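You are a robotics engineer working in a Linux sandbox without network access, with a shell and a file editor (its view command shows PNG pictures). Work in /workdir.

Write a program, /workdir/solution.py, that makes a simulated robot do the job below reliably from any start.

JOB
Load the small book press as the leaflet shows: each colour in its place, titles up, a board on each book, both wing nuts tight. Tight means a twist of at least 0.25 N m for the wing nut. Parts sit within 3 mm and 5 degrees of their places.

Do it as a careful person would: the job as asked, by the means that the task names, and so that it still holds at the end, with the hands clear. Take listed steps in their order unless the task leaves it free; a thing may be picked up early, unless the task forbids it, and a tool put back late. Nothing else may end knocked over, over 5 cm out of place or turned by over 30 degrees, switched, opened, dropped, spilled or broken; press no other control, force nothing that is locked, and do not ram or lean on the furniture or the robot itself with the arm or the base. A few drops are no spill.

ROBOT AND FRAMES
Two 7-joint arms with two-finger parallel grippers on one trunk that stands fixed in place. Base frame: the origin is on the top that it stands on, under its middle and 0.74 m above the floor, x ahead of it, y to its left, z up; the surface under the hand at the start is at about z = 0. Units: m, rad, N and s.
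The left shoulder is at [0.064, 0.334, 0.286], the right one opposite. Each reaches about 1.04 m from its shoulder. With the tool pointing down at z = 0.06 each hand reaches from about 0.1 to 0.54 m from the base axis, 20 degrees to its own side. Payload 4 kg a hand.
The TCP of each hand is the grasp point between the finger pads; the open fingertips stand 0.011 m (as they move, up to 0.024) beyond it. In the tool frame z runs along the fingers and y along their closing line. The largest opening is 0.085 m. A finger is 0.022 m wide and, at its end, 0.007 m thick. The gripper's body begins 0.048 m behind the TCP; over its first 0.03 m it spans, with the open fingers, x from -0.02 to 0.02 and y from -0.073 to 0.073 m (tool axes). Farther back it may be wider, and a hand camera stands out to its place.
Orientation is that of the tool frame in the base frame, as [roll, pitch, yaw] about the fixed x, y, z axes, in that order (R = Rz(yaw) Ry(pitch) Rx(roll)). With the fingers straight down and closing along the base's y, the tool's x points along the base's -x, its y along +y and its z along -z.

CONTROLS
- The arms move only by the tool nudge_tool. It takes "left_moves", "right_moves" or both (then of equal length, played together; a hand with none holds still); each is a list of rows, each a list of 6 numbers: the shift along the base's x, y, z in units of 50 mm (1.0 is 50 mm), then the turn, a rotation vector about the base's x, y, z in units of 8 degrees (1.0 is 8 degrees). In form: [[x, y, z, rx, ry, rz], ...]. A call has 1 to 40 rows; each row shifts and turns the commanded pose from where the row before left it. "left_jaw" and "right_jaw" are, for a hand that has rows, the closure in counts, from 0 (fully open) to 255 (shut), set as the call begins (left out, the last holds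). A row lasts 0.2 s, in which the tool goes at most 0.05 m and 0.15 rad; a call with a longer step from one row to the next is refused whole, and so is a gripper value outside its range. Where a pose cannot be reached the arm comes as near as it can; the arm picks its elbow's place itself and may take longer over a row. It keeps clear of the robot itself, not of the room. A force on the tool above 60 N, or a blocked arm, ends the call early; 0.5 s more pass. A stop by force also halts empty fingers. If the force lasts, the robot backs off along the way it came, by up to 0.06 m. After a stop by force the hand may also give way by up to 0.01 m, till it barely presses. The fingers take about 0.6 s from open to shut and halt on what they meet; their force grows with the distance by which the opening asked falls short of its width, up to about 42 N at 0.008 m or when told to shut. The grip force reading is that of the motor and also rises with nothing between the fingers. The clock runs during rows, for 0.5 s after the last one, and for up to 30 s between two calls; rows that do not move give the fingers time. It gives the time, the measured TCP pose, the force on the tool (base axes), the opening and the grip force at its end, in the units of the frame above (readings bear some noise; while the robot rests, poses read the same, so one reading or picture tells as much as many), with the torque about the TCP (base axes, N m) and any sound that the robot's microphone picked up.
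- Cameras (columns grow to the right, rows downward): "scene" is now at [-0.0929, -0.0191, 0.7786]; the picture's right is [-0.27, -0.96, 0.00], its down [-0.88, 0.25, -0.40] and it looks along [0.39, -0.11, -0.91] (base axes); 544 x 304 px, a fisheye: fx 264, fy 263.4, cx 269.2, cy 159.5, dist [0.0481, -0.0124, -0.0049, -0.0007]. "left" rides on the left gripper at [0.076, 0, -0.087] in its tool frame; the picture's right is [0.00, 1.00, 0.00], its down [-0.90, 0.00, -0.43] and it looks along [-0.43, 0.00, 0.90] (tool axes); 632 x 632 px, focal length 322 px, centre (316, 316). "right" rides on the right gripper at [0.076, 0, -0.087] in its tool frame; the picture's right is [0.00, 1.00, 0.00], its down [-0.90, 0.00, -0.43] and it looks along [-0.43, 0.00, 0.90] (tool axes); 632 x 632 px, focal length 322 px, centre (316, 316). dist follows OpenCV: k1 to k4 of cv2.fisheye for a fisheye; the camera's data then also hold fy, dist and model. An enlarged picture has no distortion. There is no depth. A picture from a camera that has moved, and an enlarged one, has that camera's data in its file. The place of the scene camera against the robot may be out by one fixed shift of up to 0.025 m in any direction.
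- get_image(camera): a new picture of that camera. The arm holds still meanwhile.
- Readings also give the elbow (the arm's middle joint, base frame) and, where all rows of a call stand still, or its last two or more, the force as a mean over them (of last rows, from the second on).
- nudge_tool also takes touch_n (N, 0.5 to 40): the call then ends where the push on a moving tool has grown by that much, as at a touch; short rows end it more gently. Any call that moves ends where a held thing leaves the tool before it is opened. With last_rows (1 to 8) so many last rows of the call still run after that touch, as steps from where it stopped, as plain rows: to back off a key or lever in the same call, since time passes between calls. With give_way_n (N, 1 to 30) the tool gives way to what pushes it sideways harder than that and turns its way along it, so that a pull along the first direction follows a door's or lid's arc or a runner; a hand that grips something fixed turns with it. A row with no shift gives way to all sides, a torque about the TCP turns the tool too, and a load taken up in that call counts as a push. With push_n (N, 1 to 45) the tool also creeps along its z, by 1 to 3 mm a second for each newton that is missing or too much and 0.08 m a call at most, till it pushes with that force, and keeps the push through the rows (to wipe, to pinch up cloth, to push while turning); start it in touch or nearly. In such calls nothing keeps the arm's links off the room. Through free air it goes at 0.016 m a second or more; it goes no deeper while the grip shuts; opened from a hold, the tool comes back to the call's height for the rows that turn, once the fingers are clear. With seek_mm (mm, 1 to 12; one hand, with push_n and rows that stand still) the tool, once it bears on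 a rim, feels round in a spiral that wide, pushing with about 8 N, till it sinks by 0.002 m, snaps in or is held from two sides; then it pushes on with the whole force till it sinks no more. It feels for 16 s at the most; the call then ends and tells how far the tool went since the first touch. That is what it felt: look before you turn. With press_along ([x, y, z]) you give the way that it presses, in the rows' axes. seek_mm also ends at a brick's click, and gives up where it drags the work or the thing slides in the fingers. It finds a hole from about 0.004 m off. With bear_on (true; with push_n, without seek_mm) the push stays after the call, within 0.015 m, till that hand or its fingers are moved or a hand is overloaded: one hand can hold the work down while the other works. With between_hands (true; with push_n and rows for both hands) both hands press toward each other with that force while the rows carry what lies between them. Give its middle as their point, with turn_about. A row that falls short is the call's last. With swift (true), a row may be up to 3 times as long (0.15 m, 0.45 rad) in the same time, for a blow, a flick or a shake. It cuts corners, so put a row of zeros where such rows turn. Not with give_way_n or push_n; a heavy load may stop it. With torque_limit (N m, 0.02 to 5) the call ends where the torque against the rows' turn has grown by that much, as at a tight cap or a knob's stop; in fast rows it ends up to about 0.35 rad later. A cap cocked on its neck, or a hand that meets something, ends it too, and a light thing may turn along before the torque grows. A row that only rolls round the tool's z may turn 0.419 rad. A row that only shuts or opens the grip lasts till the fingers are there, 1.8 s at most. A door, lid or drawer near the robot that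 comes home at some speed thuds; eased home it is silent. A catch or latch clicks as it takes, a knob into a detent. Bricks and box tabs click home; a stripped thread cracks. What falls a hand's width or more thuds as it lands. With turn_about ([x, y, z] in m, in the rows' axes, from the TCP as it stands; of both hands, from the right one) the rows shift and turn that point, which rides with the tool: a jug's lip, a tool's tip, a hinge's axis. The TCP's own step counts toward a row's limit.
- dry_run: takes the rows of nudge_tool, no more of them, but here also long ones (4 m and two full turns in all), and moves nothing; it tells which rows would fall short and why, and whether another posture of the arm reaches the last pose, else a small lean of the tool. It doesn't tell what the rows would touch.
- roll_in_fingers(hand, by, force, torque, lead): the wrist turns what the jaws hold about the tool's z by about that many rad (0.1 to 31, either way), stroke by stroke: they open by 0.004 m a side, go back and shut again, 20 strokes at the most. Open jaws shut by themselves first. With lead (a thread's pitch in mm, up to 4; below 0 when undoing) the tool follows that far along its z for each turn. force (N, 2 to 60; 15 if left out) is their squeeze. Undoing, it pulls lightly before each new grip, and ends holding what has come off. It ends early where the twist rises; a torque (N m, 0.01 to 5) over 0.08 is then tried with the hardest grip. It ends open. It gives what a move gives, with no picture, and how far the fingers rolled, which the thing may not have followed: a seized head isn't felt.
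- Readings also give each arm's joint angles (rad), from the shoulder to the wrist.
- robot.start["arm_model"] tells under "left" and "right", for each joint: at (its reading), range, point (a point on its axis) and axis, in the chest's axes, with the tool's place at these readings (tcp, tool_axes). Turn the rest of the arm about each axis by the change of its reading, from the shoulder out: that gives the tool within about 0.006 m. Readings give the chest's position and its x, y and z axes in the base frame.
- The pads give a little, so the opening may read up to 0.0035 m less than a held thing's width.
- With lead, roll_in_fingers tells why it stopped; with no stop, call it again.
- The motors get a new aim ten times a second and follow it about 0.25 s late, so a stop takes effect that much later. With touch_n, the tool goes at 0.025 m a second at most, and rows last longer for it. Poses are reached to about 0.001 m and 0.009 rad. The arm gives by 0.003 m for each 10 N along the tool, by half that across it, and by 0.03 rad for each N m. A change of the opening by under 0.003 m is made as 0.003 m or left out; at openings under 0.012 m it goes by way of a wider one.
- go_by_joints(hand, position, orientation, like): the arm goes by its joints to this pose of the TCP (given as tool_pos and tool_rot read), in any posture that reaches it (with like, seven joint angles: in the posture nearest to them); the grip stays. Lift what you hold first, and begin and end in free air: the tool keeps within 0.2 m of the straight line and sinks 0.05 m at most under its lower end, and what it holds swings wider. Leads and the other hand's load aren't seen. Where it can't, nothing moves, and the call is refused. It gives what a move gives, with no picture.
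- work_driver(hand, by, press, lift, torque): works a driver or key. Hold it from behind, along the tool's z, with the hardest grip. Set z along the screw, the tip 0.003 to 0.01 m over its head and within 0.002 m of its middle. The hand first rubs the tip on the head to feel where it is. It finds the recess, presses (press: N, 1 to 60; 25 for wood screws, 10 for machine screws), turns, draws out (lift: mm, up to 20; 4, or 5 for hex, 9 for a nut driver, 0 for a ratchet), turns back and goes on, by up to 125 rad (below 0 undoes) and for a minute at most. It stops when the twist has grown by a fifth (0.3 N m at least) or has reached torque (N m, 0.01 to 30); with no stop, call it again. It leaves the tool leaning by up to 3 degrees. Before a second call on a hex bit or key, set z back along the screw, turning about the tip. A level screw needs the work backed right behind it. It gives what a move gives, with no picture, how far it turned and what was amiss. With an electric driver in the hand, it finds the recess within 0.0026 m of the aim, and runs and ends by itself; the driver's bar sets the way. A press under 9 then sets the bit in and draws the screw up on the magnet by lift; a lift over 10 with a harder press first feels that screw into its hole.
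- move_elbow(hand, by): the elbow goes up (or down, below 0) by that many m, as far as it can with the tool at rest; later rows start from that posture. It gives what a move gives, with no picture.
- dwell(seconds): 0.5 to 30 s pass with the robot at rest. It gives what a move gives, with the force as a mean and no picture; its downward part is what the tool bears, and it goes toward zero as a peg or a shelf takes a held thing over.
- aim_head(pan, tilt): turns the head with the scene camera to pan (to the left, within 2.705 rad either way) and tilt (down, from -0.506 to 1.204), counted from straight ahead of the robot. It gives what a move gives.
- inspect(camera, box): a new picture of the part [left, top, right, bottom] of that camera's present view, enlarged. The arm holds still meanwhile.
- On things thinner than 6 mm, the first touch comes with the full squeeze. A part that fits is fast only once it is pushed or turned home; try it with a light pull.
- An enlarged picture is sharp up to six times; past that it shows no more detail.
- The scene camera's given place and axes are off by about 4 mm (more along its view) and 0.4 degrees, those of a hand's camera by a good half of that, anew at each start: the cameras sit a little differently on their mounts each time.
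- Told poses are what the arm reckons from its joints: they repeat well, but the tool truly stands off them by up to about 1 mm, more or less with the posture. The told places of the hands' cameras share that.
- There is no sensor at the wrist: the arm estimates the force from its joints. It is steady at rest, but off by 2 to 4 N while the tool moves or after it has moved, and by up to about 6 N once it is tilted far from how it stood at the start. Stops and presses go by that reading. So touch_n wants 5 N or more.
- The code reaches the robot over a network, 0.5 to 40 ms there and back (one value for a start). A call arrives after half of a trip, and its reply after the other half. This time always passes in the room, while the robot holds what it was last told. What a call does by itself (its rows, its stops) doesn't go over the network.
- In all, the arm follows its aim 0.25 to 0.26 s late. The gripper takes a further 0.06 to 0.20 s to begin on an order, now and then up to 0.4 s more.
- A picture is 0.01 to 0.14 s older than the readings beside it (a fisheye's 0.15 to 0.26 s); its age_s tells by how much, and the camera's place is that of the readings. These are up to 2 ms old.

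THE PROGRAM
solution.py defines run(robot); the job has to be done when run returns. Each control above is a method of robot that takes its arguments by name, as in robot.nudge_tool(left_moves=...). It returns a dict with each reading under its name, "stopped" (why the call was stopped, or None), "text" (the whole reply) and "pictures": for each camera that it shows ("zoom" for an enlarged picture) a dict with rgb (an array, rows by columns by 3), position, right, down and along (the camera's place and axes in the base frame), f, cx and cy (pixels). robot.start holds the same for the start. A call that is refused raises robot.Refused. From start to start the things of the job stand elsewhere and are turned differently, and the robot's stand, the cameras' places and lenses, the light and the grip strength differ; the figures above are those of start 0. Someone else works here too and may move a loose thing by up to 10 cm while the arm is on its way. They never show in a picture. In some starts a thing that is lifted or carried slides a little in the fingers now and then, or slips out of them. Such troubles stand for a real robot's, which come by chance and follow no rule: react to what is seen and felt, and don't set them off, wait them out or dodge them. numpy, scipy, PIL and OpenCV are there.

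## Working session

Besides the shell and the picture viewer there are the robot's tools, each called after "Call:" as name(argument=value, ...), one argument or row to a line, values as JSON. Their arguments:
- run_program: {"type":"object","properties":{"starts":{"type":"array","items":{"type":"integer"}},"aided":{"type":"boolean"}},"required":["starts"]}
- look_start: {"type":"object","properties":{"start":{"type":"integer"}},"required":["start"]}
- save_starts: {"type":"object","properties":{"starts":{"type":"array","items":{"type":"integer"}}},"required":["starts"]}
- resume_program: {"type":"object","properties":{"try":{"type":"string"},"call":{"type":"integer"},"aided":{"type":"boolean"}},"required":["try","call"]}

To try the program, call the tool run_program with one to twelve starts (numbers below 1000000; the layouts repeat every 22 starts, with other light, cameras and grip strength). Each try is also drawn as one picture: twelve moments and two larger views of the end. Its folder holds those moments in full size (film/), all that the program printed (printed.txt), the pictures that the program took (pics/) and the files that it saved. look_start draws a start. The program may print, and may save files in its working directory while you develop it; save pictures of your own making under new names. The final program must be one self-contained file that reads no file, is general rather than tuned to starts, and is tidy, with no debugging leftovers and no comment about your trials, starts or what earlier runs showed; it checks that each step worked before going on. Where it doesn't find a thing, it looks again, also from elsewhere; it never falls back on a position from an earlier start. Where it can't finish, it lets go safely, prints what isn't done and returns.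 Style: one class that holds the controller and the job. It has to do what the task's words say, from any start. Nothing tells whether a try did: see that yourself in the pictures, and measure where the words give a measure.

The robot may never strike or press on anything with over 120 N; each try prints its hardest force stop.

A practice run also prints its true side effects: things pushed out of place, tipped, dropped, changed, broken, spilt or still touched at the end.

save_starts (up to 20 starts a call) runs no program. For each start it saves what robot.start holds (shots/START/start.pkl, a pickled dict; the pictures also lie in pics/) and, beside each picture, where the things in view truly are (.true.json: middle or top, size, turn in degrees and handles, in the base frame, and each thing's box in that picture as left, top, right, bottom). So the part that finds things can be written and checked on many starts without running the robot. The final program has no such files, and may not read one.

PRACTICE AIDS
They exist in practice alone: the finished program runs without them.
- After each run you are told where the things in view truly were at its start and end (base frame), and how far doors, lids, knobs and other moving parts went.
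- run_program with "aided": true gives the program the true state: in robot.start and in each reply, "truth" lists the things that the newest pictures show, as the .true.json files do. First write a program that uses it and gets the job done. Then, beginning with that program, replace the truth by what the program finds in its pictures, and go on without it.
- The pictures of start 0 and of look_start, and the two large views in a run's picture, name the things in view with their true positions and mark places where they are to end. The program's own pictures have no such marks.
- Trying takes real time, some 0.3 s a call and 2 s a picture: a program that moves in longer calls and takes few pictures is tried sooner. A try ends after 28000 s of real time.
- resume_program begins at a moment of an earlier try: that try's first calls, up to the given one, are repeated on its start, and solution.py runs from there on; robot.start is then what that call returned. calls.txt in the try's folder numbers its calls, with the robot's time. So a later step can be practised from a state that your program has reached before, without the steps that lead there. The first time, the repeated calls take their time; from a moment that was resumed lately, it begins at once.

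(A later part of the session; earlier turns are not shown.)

```bash
cd /workdir && ls . src dev && wc -l src/*.py && cat src/a_geom.py src/b_const.py src/c_fit.py
```

```text
.:
__pycache__
build.sh
dev
pics
runs
shots
solution.py
src
start0

dev:
base.py
collect.py
dims.py
exp1.py
exp2.py
hook.py
m.png
m2.png
meas.py
mends.pkl
mont.py
off.py
rep.py
scenes0.png
scenes1.png
t1.py
t2.py
t3.py
t4.py
t5.py
t6.py
xbase.py

src:
a_geom.py
b_const.py
c_fit.py
d_find.py
d_grip.py
e_job.py
   48 src/a_geom.py
   43 src/b_const.py
  146 src/c_fit.py
  252 src/d_find.py
  105 src/d_grip.py
  452 src/e_job.py
 1046 total
"""Loads the small book press: books, boards, beam, collars and wing nuts."""
from itertools import product
from types import SimpleNamespace

import cv2
import numpy as np
from scipy.spatial.transform import Rotation

MM = 0.001
DEG = np.pi / 180


def frame(x=0.0, y=0.0, z=0.0, yaw=0.0):
    """A level pose as a 4 x 4 matrix."""
    c, s = np.cos(yaw), np.sin(yaw)
    return np.array([[c, -s, 0, x], [s, c, 0, y], [0, 0, 1, z], [0, 0, 0, 1.0]])


def screw(shift, turn):
    """The pose made of a shift and a rotation vector."""
    pose = frame(*shift)
    pose[:3, :3] = Rotation.from_rotvec(turn).as_matrix()
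    return pose


def rotvec(pose):
    return Rotation.from_matrix(pose[:3, :3]).as_rotvec()


def carry(pose, points):
    """Points of a pose's own frame, in the frame that the pose is given in."""
    return np.asarray(points, float) @ pose[:3, :3].T + pose[:3, 3]


def yaw_of(pose):
    return np.arctan2(pose[1, 0], pose[0, 0])


def wrap(angle, period=2 * np.pi):
    return (angle + period / 2) % period - period / 2


def raised(pose, dz):
    return frame(z=dz) @ pose


inv = np.linalg.inv
DOWN = np.diag([1.0, -1.0, -1.0, 1.0])

# ---------------------------------------------------------------- the press and its parts
# A part's frame has its origin under its middle. The press's x runs from post to post and its
# y points to the fence; a book's y points to the head of its title.

BASE = np.array([240, 110, 22]) * MM
FENCE = np.array([150, 8, 30]) * MM
FENCE_Y = 43 * MM
PATCH = np.array([56.2, 76.2]) * MM
STACK_X = 42 * MM
POST_X, POST_TOP, POST_RADIUS = 102 * MM, 132 * MM, 4 * MM
THREAD_PITCH = 1.25 * MM
HUB_RADIUS, HUB_HEIGHT = 10.4 * MM, 12 * MM
WING = np.array([[10.3, 4.3], [17.9, 7.1], [23.4, 17.1], [19.8, 24.6], [12.2, 23.2], [7.1, 12.0]]) * MM
SIZE = {"book": np.array([52, 72, 14]) * MM, "board": np.array([56, 74, 9]) * MM,
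        "beam": np.array([236, 34, 18]) * MM, "collar": np.array([24, 24, 9]) * MM,
        "nut": np.array([47, 20.8, 24.6]) * MM}

# The leaflet's layers from the bottom up, left and right as seen with the fence at the back.
LAYERS = [("red", "blue"), ("board", "board"), ("green", "yellow"), ("board", "board"),
          ("purple", "black"), ("board", "board")]
BOOKS = ("red", "blue", "green", "yellow", "purple", "black")

# Colours as log(red / green) and log(blue / green), and how far glare or shade may scale them.
TINTS = {"red": (1.2, 0.0, 0.4, 1.4), "blue": (-0.62, 0.66, 0.4, 1.6),
         "green": (-0.95, -0.58, 0.4, 1.4), "yellow": (0.2, -1.25, 0.45, 1.6),
         "purple": (0.52, 0.88, 0.35, 1.4), "black": (-0.03, 0.12, 0.0, 1.6),
         "board": (0.14, -0.27, 0.55, 1.7), "beam": (0.46, -0.28, 0.45, 1.6),
         "collar": (0.0, 0.02, 0.0, 1.0), "nut": (0.27, -1.0, 0.5, 1.8),
         "base": (-0.36, -0.18, 0.3, 1.6), "fence": (0.31, -0.5, 0.5, 1.8)}
PAPER_TINT = np.array([0.04, -0.1])

# ---------------------------------------------------------------- the robot

HANDS = {"left": 1, "right": -1}
SHOULDER = np.array([0.062, 0.333, 0.286])
WRIST_BACK = 0.3095  # from the TCP to the wrist's bend
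WRIST_RANGE = (0.252, 0.722)  # from the shoulder to the wrist's bend
OPEN = 85 * MM
CARRY_HEIGHT = 0.19  # of the TCP: what it holds then clears the posts
LOOK_HEIGHT = 0.07  # above a grip, for a close look
TIP_RISE = {"book": 2.5 * MM, "board": 1.8 * MM, "beam": 4 * MM, "collar": 1.5 * MM, "nut": 2.5 * MM}
SYMMETRY = {"book": 360, "board": 180, "beam": 180, "collar": 30, "nut": 30}  # degrees


# ---------------------------------------------------------------- fitting a model to pictures
# A model is an array with a row for each point on an edge: place (3), direction (3), kind and
# the number of its stroke. Outlines run anticlockwise, so that the inside is on their left.

STEP, LIGHT, DARK, LINE = range(4)  # any change; inside lighter; inside darker; a thin line


def stroke(a, b, kind=STEP, pitch=1.5 * MM):
    a, b = np.asarray(a, float), np.asarray(b, float)
    length = np.linalg.norm(b - a)
    n = max(3, int(length / pitch))
    points = a + np.linspace(0.06, 0.94, n)[:, None] * (b - a)
    return np.c_[points, np.tile((b - a) / length, (n, 1)), np.full(n, kind)]


def corners(half_x, half_y, z, x=0.0, y=0.0):
    return np.array([[x - half_x, y - half_y, z], [x + half_x, y - half_y, z],
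                     [x + half_x, y + half_y, z], [x - half_x, y + half_y, z]])


def outline(points, kind=STEP, pitch=1.5 * MM):
    return [stroke(a, b, kind, pitch) for a, b in zip(points, np.roll(points, -1, 0))]


def arc(radius, z, kind=STEP, x=0.0, start=0.0, span=2 * np.pi, n=48):
    a = start + (np.arange(n) + 0.5) * span / n
    return np.c_[x + radius * np.cos(a), radius * np.sin(a), np.full(n, z),
                 -np.sin(a), np.cos(a), np.zeros(n), np.full(n, kind)]


def join(strokes):
    return np.vstack([np.c_[s, np.full(len(s), k)] for k, s in enumerate(strokes)])


def pixels(view, points):
    """Where points of the camera's frame lie in the picture."""
    return view.centre + view.f * points[..., :2] / np.maximum(points[..., 2:], 1e-3)


def sample(image, uv):
    uv = uv.astype(np.float32)
    return cv2.remap(image, uv[..., 0], uv[..., 1], cv2.INTER_LINEAR, borderMode=cv2.BORDER_REPLICATE)


def in_sight(view, uv, margin=2):
    size = np.array(view.image.shape[1::-1])
    inside = np.all((uv >= margin) & (uv < size - 1 - margin), -1)
    at = np.clip(np.rint(uv).astype(int), 0, size - 1)
    return inside & view.clear[at[..., 1], at[..., 0]]


def find_edges(view, pose, model, reach):
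    """Looks across each of the model's edges, as far as reach, for its like in the picture."""
    to_camera = inv(view.camera) @ pose
    rows = model(inv(to_camera)[:3, 3])
    points = carry(to_camera, rows[:, :3])
    uv = pixels(view, points)
    along = pixels(view, points + 1e-4 * rows[:, 3:6] @ to_camera[:3, :3].T) - uv
    along /= np.linalg.norm(along, axis=1, keepdims=True) + 1e-12
    seen = in_sight(view, uv)
    rows, uv, along, depth = rows[seen], uv[seen], along[seen], points[seen, 2]
    if len(rows) < 8:
        return None
    across = np.c_[-along[:, 1], along[:, 0]]
    scale = view.f / np.median(depth)
    span = max(2.5, reach * scale)
    step = max(0.5, span / 16)
    blur = float(np.round(max(0.8, step), 1))
    if blur not in view.blurred:
        view.blurred[blur] = cv2.GaussianBlur(view.image, (0, 0), blur)
    lag = max(1, int(round(1.0 / step)))
    wide = max(lag, int(round(max(1.5, 0.6 * MM * scale) / step)))
    n = int(np.ceil(span / step))
    offsets = np.arange(-n - wide, n + wide + 1) * step
    line = uv[:, None] + offsets[None, :, None] * across[:, None]
    side = max(1.0, min(0.4 * MM * scale, 2.0)) * along[:, None]
    profile = sum(sample(view.blurred[blur], line + k * side) for k in (-1, 0, 1)) / 3

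    def shifted(k):
        return profile[:, wide + k:wide + k + 2 * n + 1]

    change = (shifted(-lag) - shifted(lag)) / (shifted(0).mean(-1, keepdims=True).mean(1, keepdims=True) + 20)
    bump = (2 * shifted(0) - shifted(-wide) - shifted(wide)).mean(-1) / (shifted(0).mean((1, 2))[:, None] + 20)
    kind = rows[:, 6:7]
    response = np.select([kind == STEP, kind == LIGHT, kind == DARK],
                         [np.sqrt((change ** 2).mean(-1)), change.mean(-1), -change.mean(-1)],
                         bump * np.sign(bump[:, n // 2:n + n // 2 + 1].max(1).mean()
                                        + bump[:, n // 2:n + n // 2 + 1].min(1).mean()))
    response = np.maximum(response, 0)
    pooled = response.copy()
    for number in np.unique(rows[:, 7]):
        own = rows[:, 7] == number
        pooled[own] = cv2.blur(np.sqrt(response[own]), (1, 5), borderType=cv2.BORDER_REPLICATE) ** 2
    peaks = (pooled[:, 1:-1] >= pooled[:, :-2]) & (pooled[:, 1:-1] > pooled[:, 2:])
    near = np.exp(-1.5 * (np.arange(1 - n, n) / n) ** 2)
    best = np.argmax(np.sqrt(pooled[:, 1:-1]) * peaks * near, 1) + 1
    each = np.arange(len(rows))
    left, top, right = (pooled[each, best + k] for k in (-1, 0, 1))
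    fine = np.clip(0.5 * (left - right) / np.minimum(left - 2 * top + right, -1e-9), -0.5, 0.5)
    found = peaks.any(1) & (top > 0.018)
    return SimpleNamespace(points=rows[:, :3], stroke=rows[:, 7], across=across, scale=scale,
                           weight=found * np.minimum(1, top / 0.06),
                           at=uv + ((best - n + fine) * step)[:, None] * across)


def misses(view, pose, edges):
    """How far (m) the model's edges lie from those found, and how that changes with the model's
    pose and with the camera's, each moved in its own frame."""
    to_camera = inv(view.camera) @ pose
    points = carry(to_camera, edges.points)
    miss = np.sum((pixels(view, points) - edges.at) * edges.across, 1) / edges.scale
    slope = np.c_[edges.across, -np.sum(edges.across * points[:, :2], 1) / points[:, 2]]
    slope *= view.f / points[:, 2:] / edges.scale
    own = slope @ to_camera[:3, :3]
    return miss, np.c_[own, np.cross(edges.points, own)], -np.c_[slope, np.cross(points, slope)]


def fit(views, pose, model, freedom, reach=4 * MM, mount_freedom=None):
    """Moves a model onto its edges in the pictures. Freedom is how far the pose may be wrong, in
    its own frame. With mount_freedom the camera's place on the hand is put right as well."""
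    first, mend = pose, np.eye(4)
    told = [view.camera for view in views]
    spread = np.r_[freedom, np.full(6, 1e-9) if mount_freedom is None else mount_freedom]
    grain = max(0.12 * MM, 0.45 * np.linalg.norm(told[0][:3, 3] - pose[:3, 3]) / views[0].f)
    support = 0.0
    reaches = [r for r in reach * 0.6 ** np.arange(8) if r > 0.7 * MM] + [0.7 * MM] * 2
    for reach in reaches:
        found = [(view, edges) for view in views if (edges := find_edges(view, pose, model, reach))]
        if not found:
            return SimpleNamespace(pose=pose, support=0.0, mend=mend, doubt=spread[:6])
        weight = np.concatenate([edges.weight for _, edges in found])
        for soft in np.maximum(grain, reach * np.array([0.5, 0.3, 0.2, 0.15])):
            miss, by_pose, by_mount = (np.concatenate(x) for x in zip(*(misses(v, pose, e) for v, e in found)))
            trust = weight / (1 + (miss / soft) ** 2) ** 2 / (5 * soft) ** 2
            slope = np.c_[by_pose, by_mount]
            gone = np.concatenate([np.r_[d[:3, 3], rotvec(d)] for d in (inv(first) @ pose, mend)])
            stiffness = slope.T @ (slope * trust[:, None]) + np.diag(spread ** -2.0)
            change = -np.linalg.solve(stiffness, slope.T @ (trust * miss) + gone / spread ** 2)
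            pose, mend = pose @ screw(change[:3], change[3:6]), mend @ screw(change[6:9], change[9:])
            for view, camera in zip(views, told):
                view.camera = camera @ mend
        support = np.mean((weight > 0) * (np.abs(miss) < 2.5 * grain))
    return SimpleNamespace(pose=pose, support=support, mend=mend,
                           doubt=np.sqrt(np.diag(inv(stiffness)))[:6])
```

```bash
cd /workdir && cat src/d_find.py src/d_grip.py
```

```text
# ---------------------------------------------------------------- the models

def kind_of(name):
    return "book" if name in BOOKS else name


def box_edges(size, eye, y=0.0, z=0.0, rounding=0.3 * MM, pitch=1.5 * MM):
    """A box's top edges, and the bottom edges of the sides that face the eye."""
    half = size[:2] / 2 - 0.4 * rounding
    top = outline(corners(*half, z + size[2] - 0.4 * rounding, y=y), pitch=pitch)
    foot = outline(corners(*half, z + 0.4 * rounding, y=y), pitch=pitch)
    facing = np.array([y - eye[1], eye[0], eye[1] - y, -eye[0]]) - half[[1, 0, 1, 0]]
    shown = facing * size[2] / max(eye[2] - z, 0.01) > 0.5 * MM
    return top, foot, shown


def slab_model(kind):
    def model(eye):
        top, foot, shown = box_edges(SIZE[kind], eye, pitch=3 * MM if kind == "beam" else 1.5 * MM)
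        strokes = top + [edge for edge, s in zip(foot, shown) if s]
        if kind == "beam":
            strokes += [arc(4.85 * MM, SIZE[kind][2], DARK, x) for x in (-POST_X, POST_X)]
        return join(strokes)
    return model


def cover_model(eye):
    """A book's front cover with its printed border."""
    z = SIZE["book"][2]
    return join(outline(corners(20.15 * MM, 30.65 * MM, z, x=1.45 * MM), LINE, 1 * MM)
                + outline(corners(25.85 * MM, 35.8 * MM, z - 0.2 * MM), STEP, 2.5 * MM))


def collar_model(eye):
    radius, height = SIZE["collar"][0] / 2, SIZE["collar"][2]
    toward = np.arctan2(eye[1], eye[0])
    return join([arc(radius, height), arc(4.5 * MM, height, n=32),
                 arc(radius, 0, start=toward - 1, span=2, n=16)])


def nut_model(eye):
    toward = np.arctan2(eye[1], eye[0])
    strokes = [arc(HUB_RADIUS, HUB_HEIGHT, start=a + 0.4, span=np.pi - 0.8, n=24) for a in (0, np.pi)]
    strokes += [arc(4.3 * MM, HUB_HEIGHT, n=32), arc(HUB_RADIUS, 0, start=toward - 1, span=2, n=20)]
    for side in (-1, 1):
        for face in (-1, 1):
            rim = np.c_[side * WING[:, 0], np.full(len(WING), face * 2.2 * MM), WING[:, 1]]
            for a, b in zip(rim, rim[1:]):
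                outward = np.cross(b - a, [0, -side, 0]) * -1
                if face * (eye[1] - a[1]) > 0 or outward @ (eye - a) > 0:
                    strokes.append(stroke(a, b, pitch=1.2 * MM))
    wings = [([x - 5 * MM, -2 * MM, 10 * MM], [x + 5 * MM, 2 * MM, 22 * MM]) for x in (-16 * MM, 16 * MM)]
    return unhidden(join(strokes), eye, wings)


def post_strokes(eye, x, low):
    """A post's two flanks from the height low up, and its tip."""
    toward = np.arctan2(eye[1], eye[0] - x)
    flank = 3.9 * MM * np.array([-np.sin(toward), np.cos(toward), 0])
    strokes = [arc(3 * MM, POST_TOP, x=x, n=24),
               arc(POST_RADIUS, POST_TOP - 2 * MM, x=x, start=toward + 1.3, span=2 * np.pi - 2.6, n=20)]
    if np.hypot(eye[1], eye[0] - x) > 3 * POST_RADIUS:
        strokes += [stroke([x, 0, low] + k * flank, [x, 0, POST_TOP - 3 * MM] + k * flank, pitch=2 * MM)
                    for k in (-1, 1)]
    return strokes


def patch_strokes(x):
    return outline(corners(*PATCH / 2, BASE[2] + 0.2 * MM, x=x), LIGHT)


def fence_box():
    return ([-FENCE[0] / 2, FENCE_Y - FENCE[1] / 2, BASE[2]],
            [FENCE[0] / 2, FENCE_Y + FENCE[1] / 2, BASE[2] + FENCE[2]])


def patches_model(eye):
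    return unhidden(join(patch_strokes(-STACK_X) + patch_strokes(STACK_X)), eye, [fence_box()])


def press_model(load):
    """The press's edges that show beside its load, a list of boxes in its frame."""
    def model(eye):
        top, foot, shown = box_edges(BASE, eye, rounding=1.5 * MM, pitch=2.5 * MM)
        strokes = [low if s else high for high, low, s in zip(top, foot, shown)]
        top, foot, shown = box_edges(FENCE, eye, FENCE_Y, BASE[2], 0.8 * MM, 2.5 * MM)
        strokes += [low if s else high for high, low, s in zip(top, foot, shown)]
        for side in (-1, 1):
            strokes += post_strokes(eye, side * POST_X, BASE[2] + 10 * MM)
            if not any(low[0] < side * STACK_X < high[0] for low, high in load):
                strokes += patch_strokes(side * STACK_X)
        return unhidden(join(strokes), eye, load + [fence_box()])
    return model


def unhidden(rows, eye, boxes):
    """The rows of a model that none of the boxes hides from the eye."""
    ray = eye - rows[:, :3]
    ray[np.abs(ray) < 1e-9] = 1e-9
    keep = np.ones(len(rows), bool)
    for low, high in boxes:
        a, b = (np.add(low, 0.5 * MM) - rows[:, :3]) / ray, (np.add(high, -0.5 * MM) - rows[:, :3]) / ray
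        keep &= np.maximum(np.minimum(a, b).max(1), 0) >= np.maximum(a, b).min(1)
    return rows[keep]


MODELS = {"book": cover_model, "board": slab_model("board"), "beam": slab_model("beam"),
          "collar": collar_model, "nut": nut_model}


# ---------------------------------------------------------------- searching a picture

def grid(xs, ys, z):
    return np.array([[x, y, z] for x in xs for y in ys])


def stencil(name, load=()):
    """What a search looks for: edges, points of known colours, the yaws to try and its grain."""
    kind = kind_of(name)
    if kind == "press":
        top = BASE[2] + FENCE[2]
        edges = outline(corners(*BASE[:2] / 2, BASE[2]), pitch=20 * MM)
        edges += outline(corners(*FENCE[:2] / 2, top, y=FENCE_Y), pitch=15 * MM)[::2]
        if not load:
            edges += [edge[::8] for x in (-STACK_X, STACK_X) for edge in patch_strokes(x)]
        colours = {"base": grid(np.array([-110, -85, 85, 110]) * MM, np.array([-45, -25, 25]) * MM, BASE[2]),
                   "fence": grid(np.linspace(-60, 60, 7) * MM, [FENCE_Y], top)}
        return np.vstack(edges), colours, np.arange(0, 360, 3) * DEG, 2.5 * MM
    x, y, z = SIZE[kind]
    if kind == "collar":
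        edges = np.vstack([arc(x / 2, z, n=20), arc(4.5 * MM, z, n=12)])
        return edges, {name: arc(8.5 * MM, z, n=8)[:, :3]}, [0.0], 1 * MM
    if kind == "nut":
        edges = np.vstack([arc(HUB_RADIUS, HUB_HEIGHT, start=a + 0.6, span=np.pi - 1.2, n=5) for a in (0, np.pi)]
                          + [arc(4.3 * MM, HUB_HEIGHT, n=8)])
        wings = grid(np.array([-20, -17, -14, 14, 17, 20]) * MM, [0], 18 * MM)
        hub = arc(7.5 * MM, HUB_HEIGHT, n=6)[:, :3]
        return edges, {name: np.vstack([hub, wings])}, np.arange(0, 180, 12) * DEG, 1.2 * MM
    edges = np.vstack(outline(corners(x / 2, y / 2, z), pitch=max(x, y) / 10))
    inside = grid(np.array([-0.3, -0.15, 0.15, 0.3]) * x, np.array([-0.32, 0, 0.32]) * y, z)
    return edges, {name: inside}, np.arange(0, 180, 3 if kind == "beam" else 6) * DEG, 2 * MM


def tint(view, rgb):
    tone = np.log(rgb + 6.0)
    return np.stack([tone[..., 0] - tone[..., 1], tone[..., 2] - tone[..., 1]], -1) - view.cast


def likeness(tints, name):
    """From 0 to 1, how well tints match a named colour."""
    a, b, least, most = TINTS[name]
    own = np.array([a, b], np.float32)
    nearest = np.clip(tints @ own / (own @ own), least, most)[..., None] * own
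    spread = 0.1 + 0.12 * np.linalg.norm(nearest, axis=-1)
    return 1 / (1 + (np.linalg.norm(tints - nearest, axis=-1) / spread) ** 4)


def colours_at(view, pose, points):
    """The picture's colours at points of a pose's frame, and which of them are in sight."""
    points = carry(inv(view.camera) @ pose, points)
    uv = pixels(view, points)
    return sample(view.image, uv.reshape(-1, uv.shape[-2], 2)).reshape(points.shape), in_sight(view, uv)


def search(view, name, level, middle, half, load=(), most=8):
    """Likely poses of a thing that rests on a level, within half of middle, with their scores."""
    edges, colours, yaws, grain = stencil(name, load)
    pad = int(np.linalg.norm(edges[:, :2], axis=1).max() / grain) + 14
    nx, ny = (2 * (np.asarray(half) / grain).astype(int) + 1) * np.ones(2, int)
    xs, ys = (middle[k] + (np.arange(n + 2 * pad) - pad - n // 2) * grain for k, n in enumerate((nx, ny)))
    blur = 0.4 * grain * view.f / abs(view.camera[2, 3] - level)
    soft = SimpleNamespace(**{**vars(view), "image": cv2.GaussianBlur(view.image, (0, 0), max(blur, 0.3))})
    plans = {}

    def plan(z):
        if z not in plans:
            plans[z] = colours_at(soft, frame(z=level + z), np.dstack([*np.meshgrid(xs, ys), np.zeros((len(ys), len(xs)))]))
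        return plans[z]

    def contrasts(z):
        rgb, seen = plan(z)
        tone = cv2.GaussianBlur(np.log(rgb + 15.0), (0, 0), 0.8)
        gx, gy = (cv2.Sobel(tone, cv2.CV_32F, *d, scale=1 / 8) for d in ((1, 0), (0, 1)))
        power = [np.sqrt(((gy * np.cos(a) - gx * np.sin(a)) ** 2).mean(-1)) for a in np.arange(8) * np.pi / 8]
        seen = cv2.erode(seen.astype(np.uint8), np.ones((5, 5), np.uint8)) > 0
        return [np.where(seen, np.maximum(power[k] - 0.7 * power[k - 4], 0) / (power[k] + 0.03), 0.15).astype(np.float32)
                for k in range(8)]

    edge_maps = {z: contrasts(z) for z in np.unique(edges[:, 2])}
    colour_maps = {(colour, z): np.where(plan(z)[1], likeness(tint(view, plan(z)[0]), colour), 0.3).astype(np.float32)
                   for colour, points in colours.items() for z in np.unique(points[:, 2])}

    def mean_of(maps, points, yaw):
        total = np.zeros((ny, nx), np.float32)
        for chart, (i, j, _) in zip(maps, np.rint(carry(frame(yaw=yaw), points) / grain).astype(int) + pad):
            total += chart[j:j + ny, i:i + nx]
        return total / len(maps)

    best, best_yaw = np.zeros((2, ny, nx), np.float32)
    for yaw in yaws:
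        bins = np.rint((np.arctan2(edges[:, 4], edges[:, 3]) + yaw) * 8 / np.pi).astype(int) % 8
        score = mean_of([edge_maps[z][k] for z, k in zip(edges[:, 2], bins)], edges[:, :3], yaw)
        for colour, points in colours.items():
            score *= 0.15 + 0.85 * mean_of([colour_maps[colour, z] for z in points[:, 2]], points, yaw)
        best_yaw[score > best] = yaw
        best = np.maximum(best, score)
    found = []
    while len(found) < most and best.max() > 0.14:
        j, i = np.unravel_index(np.argmax(best), best.shape)
        found.append((float(best[j, i]), frame(xs[i + pad], ys[j + pad], level, best_yaw[j, i])))
        cv2.circle(best, (int(i), int(j)), int(min(SIZE.get(kind_of(name), BASE)[:2]) * 0.7 / grain), 0, -1)
    return found


def lettering(view, pose):
    """How much print a book's cover shows where the title belongs, and at its other end."""
    band = grid(np.r_[-15:-5.5:0.7, 6:15.5:0.7] * MM, np.r_[9:17:0.7] * MM, SIZE["book"][2])
    amounts = []
    for turn in (0, np.pi):
        rgb, seen = colours_at(view, pose @ frame(yaw=turn), band)
        light = rgb[seen].mean(-1)
        amounts.append(np.std(light) / (np.mean(light) + 20) if seen.mean() > 0.3 else 0.0)
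    return amounts


def colour_match(view, name, pose):
    rgb, seen = colours_at(view, pose, stencil(name)[1][name])
    if seen.sum() < 3:
        return 0.0
    typical = np.median(tint(view, rgb[seen]), 0)
    own = float(likeness(typical, name))
    rivals = max(likeness(typical, other) for other in BOOKS + ("board",))
    return own if kind_of(name) not in ("book", "board") or own >= 0.8 * rivals else 0.0


def measure(view, name, pose, freedom, reach=4 * MM):
    """A part's pose from its edges, starting from a near one."""
    kind = kind_of(name)
    freedom = np.array(freedom, float)
    if kind == "collar":
        freedom[5] = 1e-6
    titled = None
    if kind == "book":
        head, foot = lettering(view, pose)
        pose = pose @ frame(yaw=np.pi * (foot > head))
        titled = max(head, foot) > 0.045 and max(head, foot) > 1.8 * min(head, foot)
    result = fit([view], pose, MODELS[kind], freedom, reach)
    result.name, result.titled, result.colour = name, titled, colour_match(view, name, result.pose)
    result.quality = result.support * result.colour
    return result


# ---------------------------------------------------------------- the hand's shape, and grips

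def fingertip(width):
    """How far the fingertips stand beyond the TCP at an opening."""
    link = 57.15 * MM
    return np.sqrt(link ** 2 - (width / 2 - 5 * MM) ** 2) - 32.1 * MM


def hand_boxes(width):
    """The gripper and its camera as boxes in the tool's frame; the camera comes last."""
    h, t = width / 2 / MM, fingertip(width) / MM
    finger = [([-11, h, t - 39], [11, h + 7.5, t]), ([-8, h + 7, t - 39], [8, h + 13, t - 12]),
              ([-13.5, h + 1, t - 66], [13.5, h + 27, t - 38]),
              ([-19.5, h - 3, t - 75], [19.5, h + 15, t - 43]),
              ([-13.5, 20, -100], [13.5, 54 + 0.45 * h, -48])]
    boxes = finger + [([a[0], -b[1], a[2]], [b[0], -a[1], b[2]]) for a, b in finger]
    boxes += [([-19, -25, -80], [19, 25, -53]), ([-38, -45, -300], [38, 45, -78]),
              ([38, -26, -135], [104, 26, -74])]
    return np.array(boxes) * MM


def box_of(pose, size):
    """The corners of a box that stands on a pose."""
    return carry(pose, np.vstack([corners(*size[:2] / 2, z) for z in (0, size[2])]))


def hide(view, points):
    """Marks what lies behind a convex body as out of sight."""
    uv = pixels(view, carry(inv(view.camera), points))
    hidden = np.zeros(view.clear.shape, np.uint8)
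    cv2.fillConvexPoly(hidden, cv2.convexHull(np.clip(uv, -2e4, 2e4).astype(np.int32)), 1)
    view.clear = view.clear & (cv2.dilate(hidden, np.ones((7, 7), np.uint8)) == 0)


def hide_fingers(view, tool, width):
    for low, high in hand_boxes(width)[:-2]:
        hide(view, box_of(tool @ frame(*(low + high)[:2] / 2, low[2]), high - low))


def cloud(pose, size, pitch=4 * MM):
    """Points that fill a box which stands on a pose."""
    steps = [np.linspace(0, side, int(side / pitch) + 2) for side in size]
    return carry(pose, np.stack(np.meshgrid(*steps), -1).reshape(-1, 3) - [*size[:2] / 2, 0])


def clearance(tool, width, points):
    """How near the hand comes to any of the points."""
    points = carry(inv(tool), points)
    points = points[(np.abs(points[:, 1]) < 0.09) & (np.abs(points[:, 0] - 0.03) < 0.09), None]
    boxes = hand_boxes(width)
    gaps = np.maximum(np.maximum(boxes[:, 0] - points, points - boxes[:, 1]), 0)
    return np.linalg.norm(gaps, axis=-1).min(initial=0.02)


def grip_width(kind):
    return SIZE[kind][0 if kind in ("book", "board") else 1]


def grips(kind):
    """The ways to hold a part: the tool's poses in the part's frame, each with how awkward it is."""
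    slab = kind in ("book", "board")
    yaws = np.arange(0, 360, 30 if kind == "collar" else 180) * DEG + slab * np.pi / 2
    offsets = np.array([0, -10, 10, -20, 20] if slab else [0]) * MM
    leans = np.array([0] if kind == "nut" else [0, -8, 8, -15, 15, -22, 22]) * DEG
    for yaw, offset, lean in product(yaws, offsets, leans):
        tips = frame(offset, 0, TIP_RISE[kind] + 11 * MM * abs(np.sin(lean))) @ screw([0, 0, 0], [0, lean, 0])
        yield (frame(yaw=yaw) @ tips @ frame(z=fingertip(grip_width(kind))) @ DOWN,
               abs(offset) / 0.04 + (lean / 0.25) ** 2)


def from_shoulder(hand, tool):
    """Where the wrist's bend is from the shoulder."""
    return carry(tool, [0, 0, -WRIST_BACK]) - SHOULDER * [1, HANDS[hand], 1]


def bearing(hand, tool):
    x, y, _ = from_shoulder(hand, tool)
    return np.arctan2(y, x)


def wrist_roll(hand, tool):
    return wrap(yaw_of(tool) - bearing(hand, tool))


def strain(hand, tool):
    """About 0 for a pose that the arm takes with ease, and over 10 for one that it cannot take."""
    reach = np.linalg.norm(from_shoulder(hand, tool))
    spare = min(reach - WRIST_RANGE[0], WRIST_RANGE[1] - reach)
    roll = abs(wrist_roll(hand, tool))
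    return max(0, 1 - spare / 0.02) ** 2 + 20 * (spare < 0) + (roll / 2.6) ** 6 + 20 * (roll > 2.85)


def places():
    """The parts in the order of loading, each with its place in the press's frame."""
    z = BASE[2]
    for layer in LAYERS:
        yield from ((name, frame(side * STACK_X, 0, z)) for name, side in zip(layer, (-1, 1)))
        z += SIZE[kind_of(layer[0])][2]
    yield "beam", frame(z=z)
    z += SIZE["beam"][2]
    for name in ("collar", "nut"):
        yield from ((name, frame(side * POST_X, 0, z)) for side in (-1, 1))
        z += SIZE[name][2]
```

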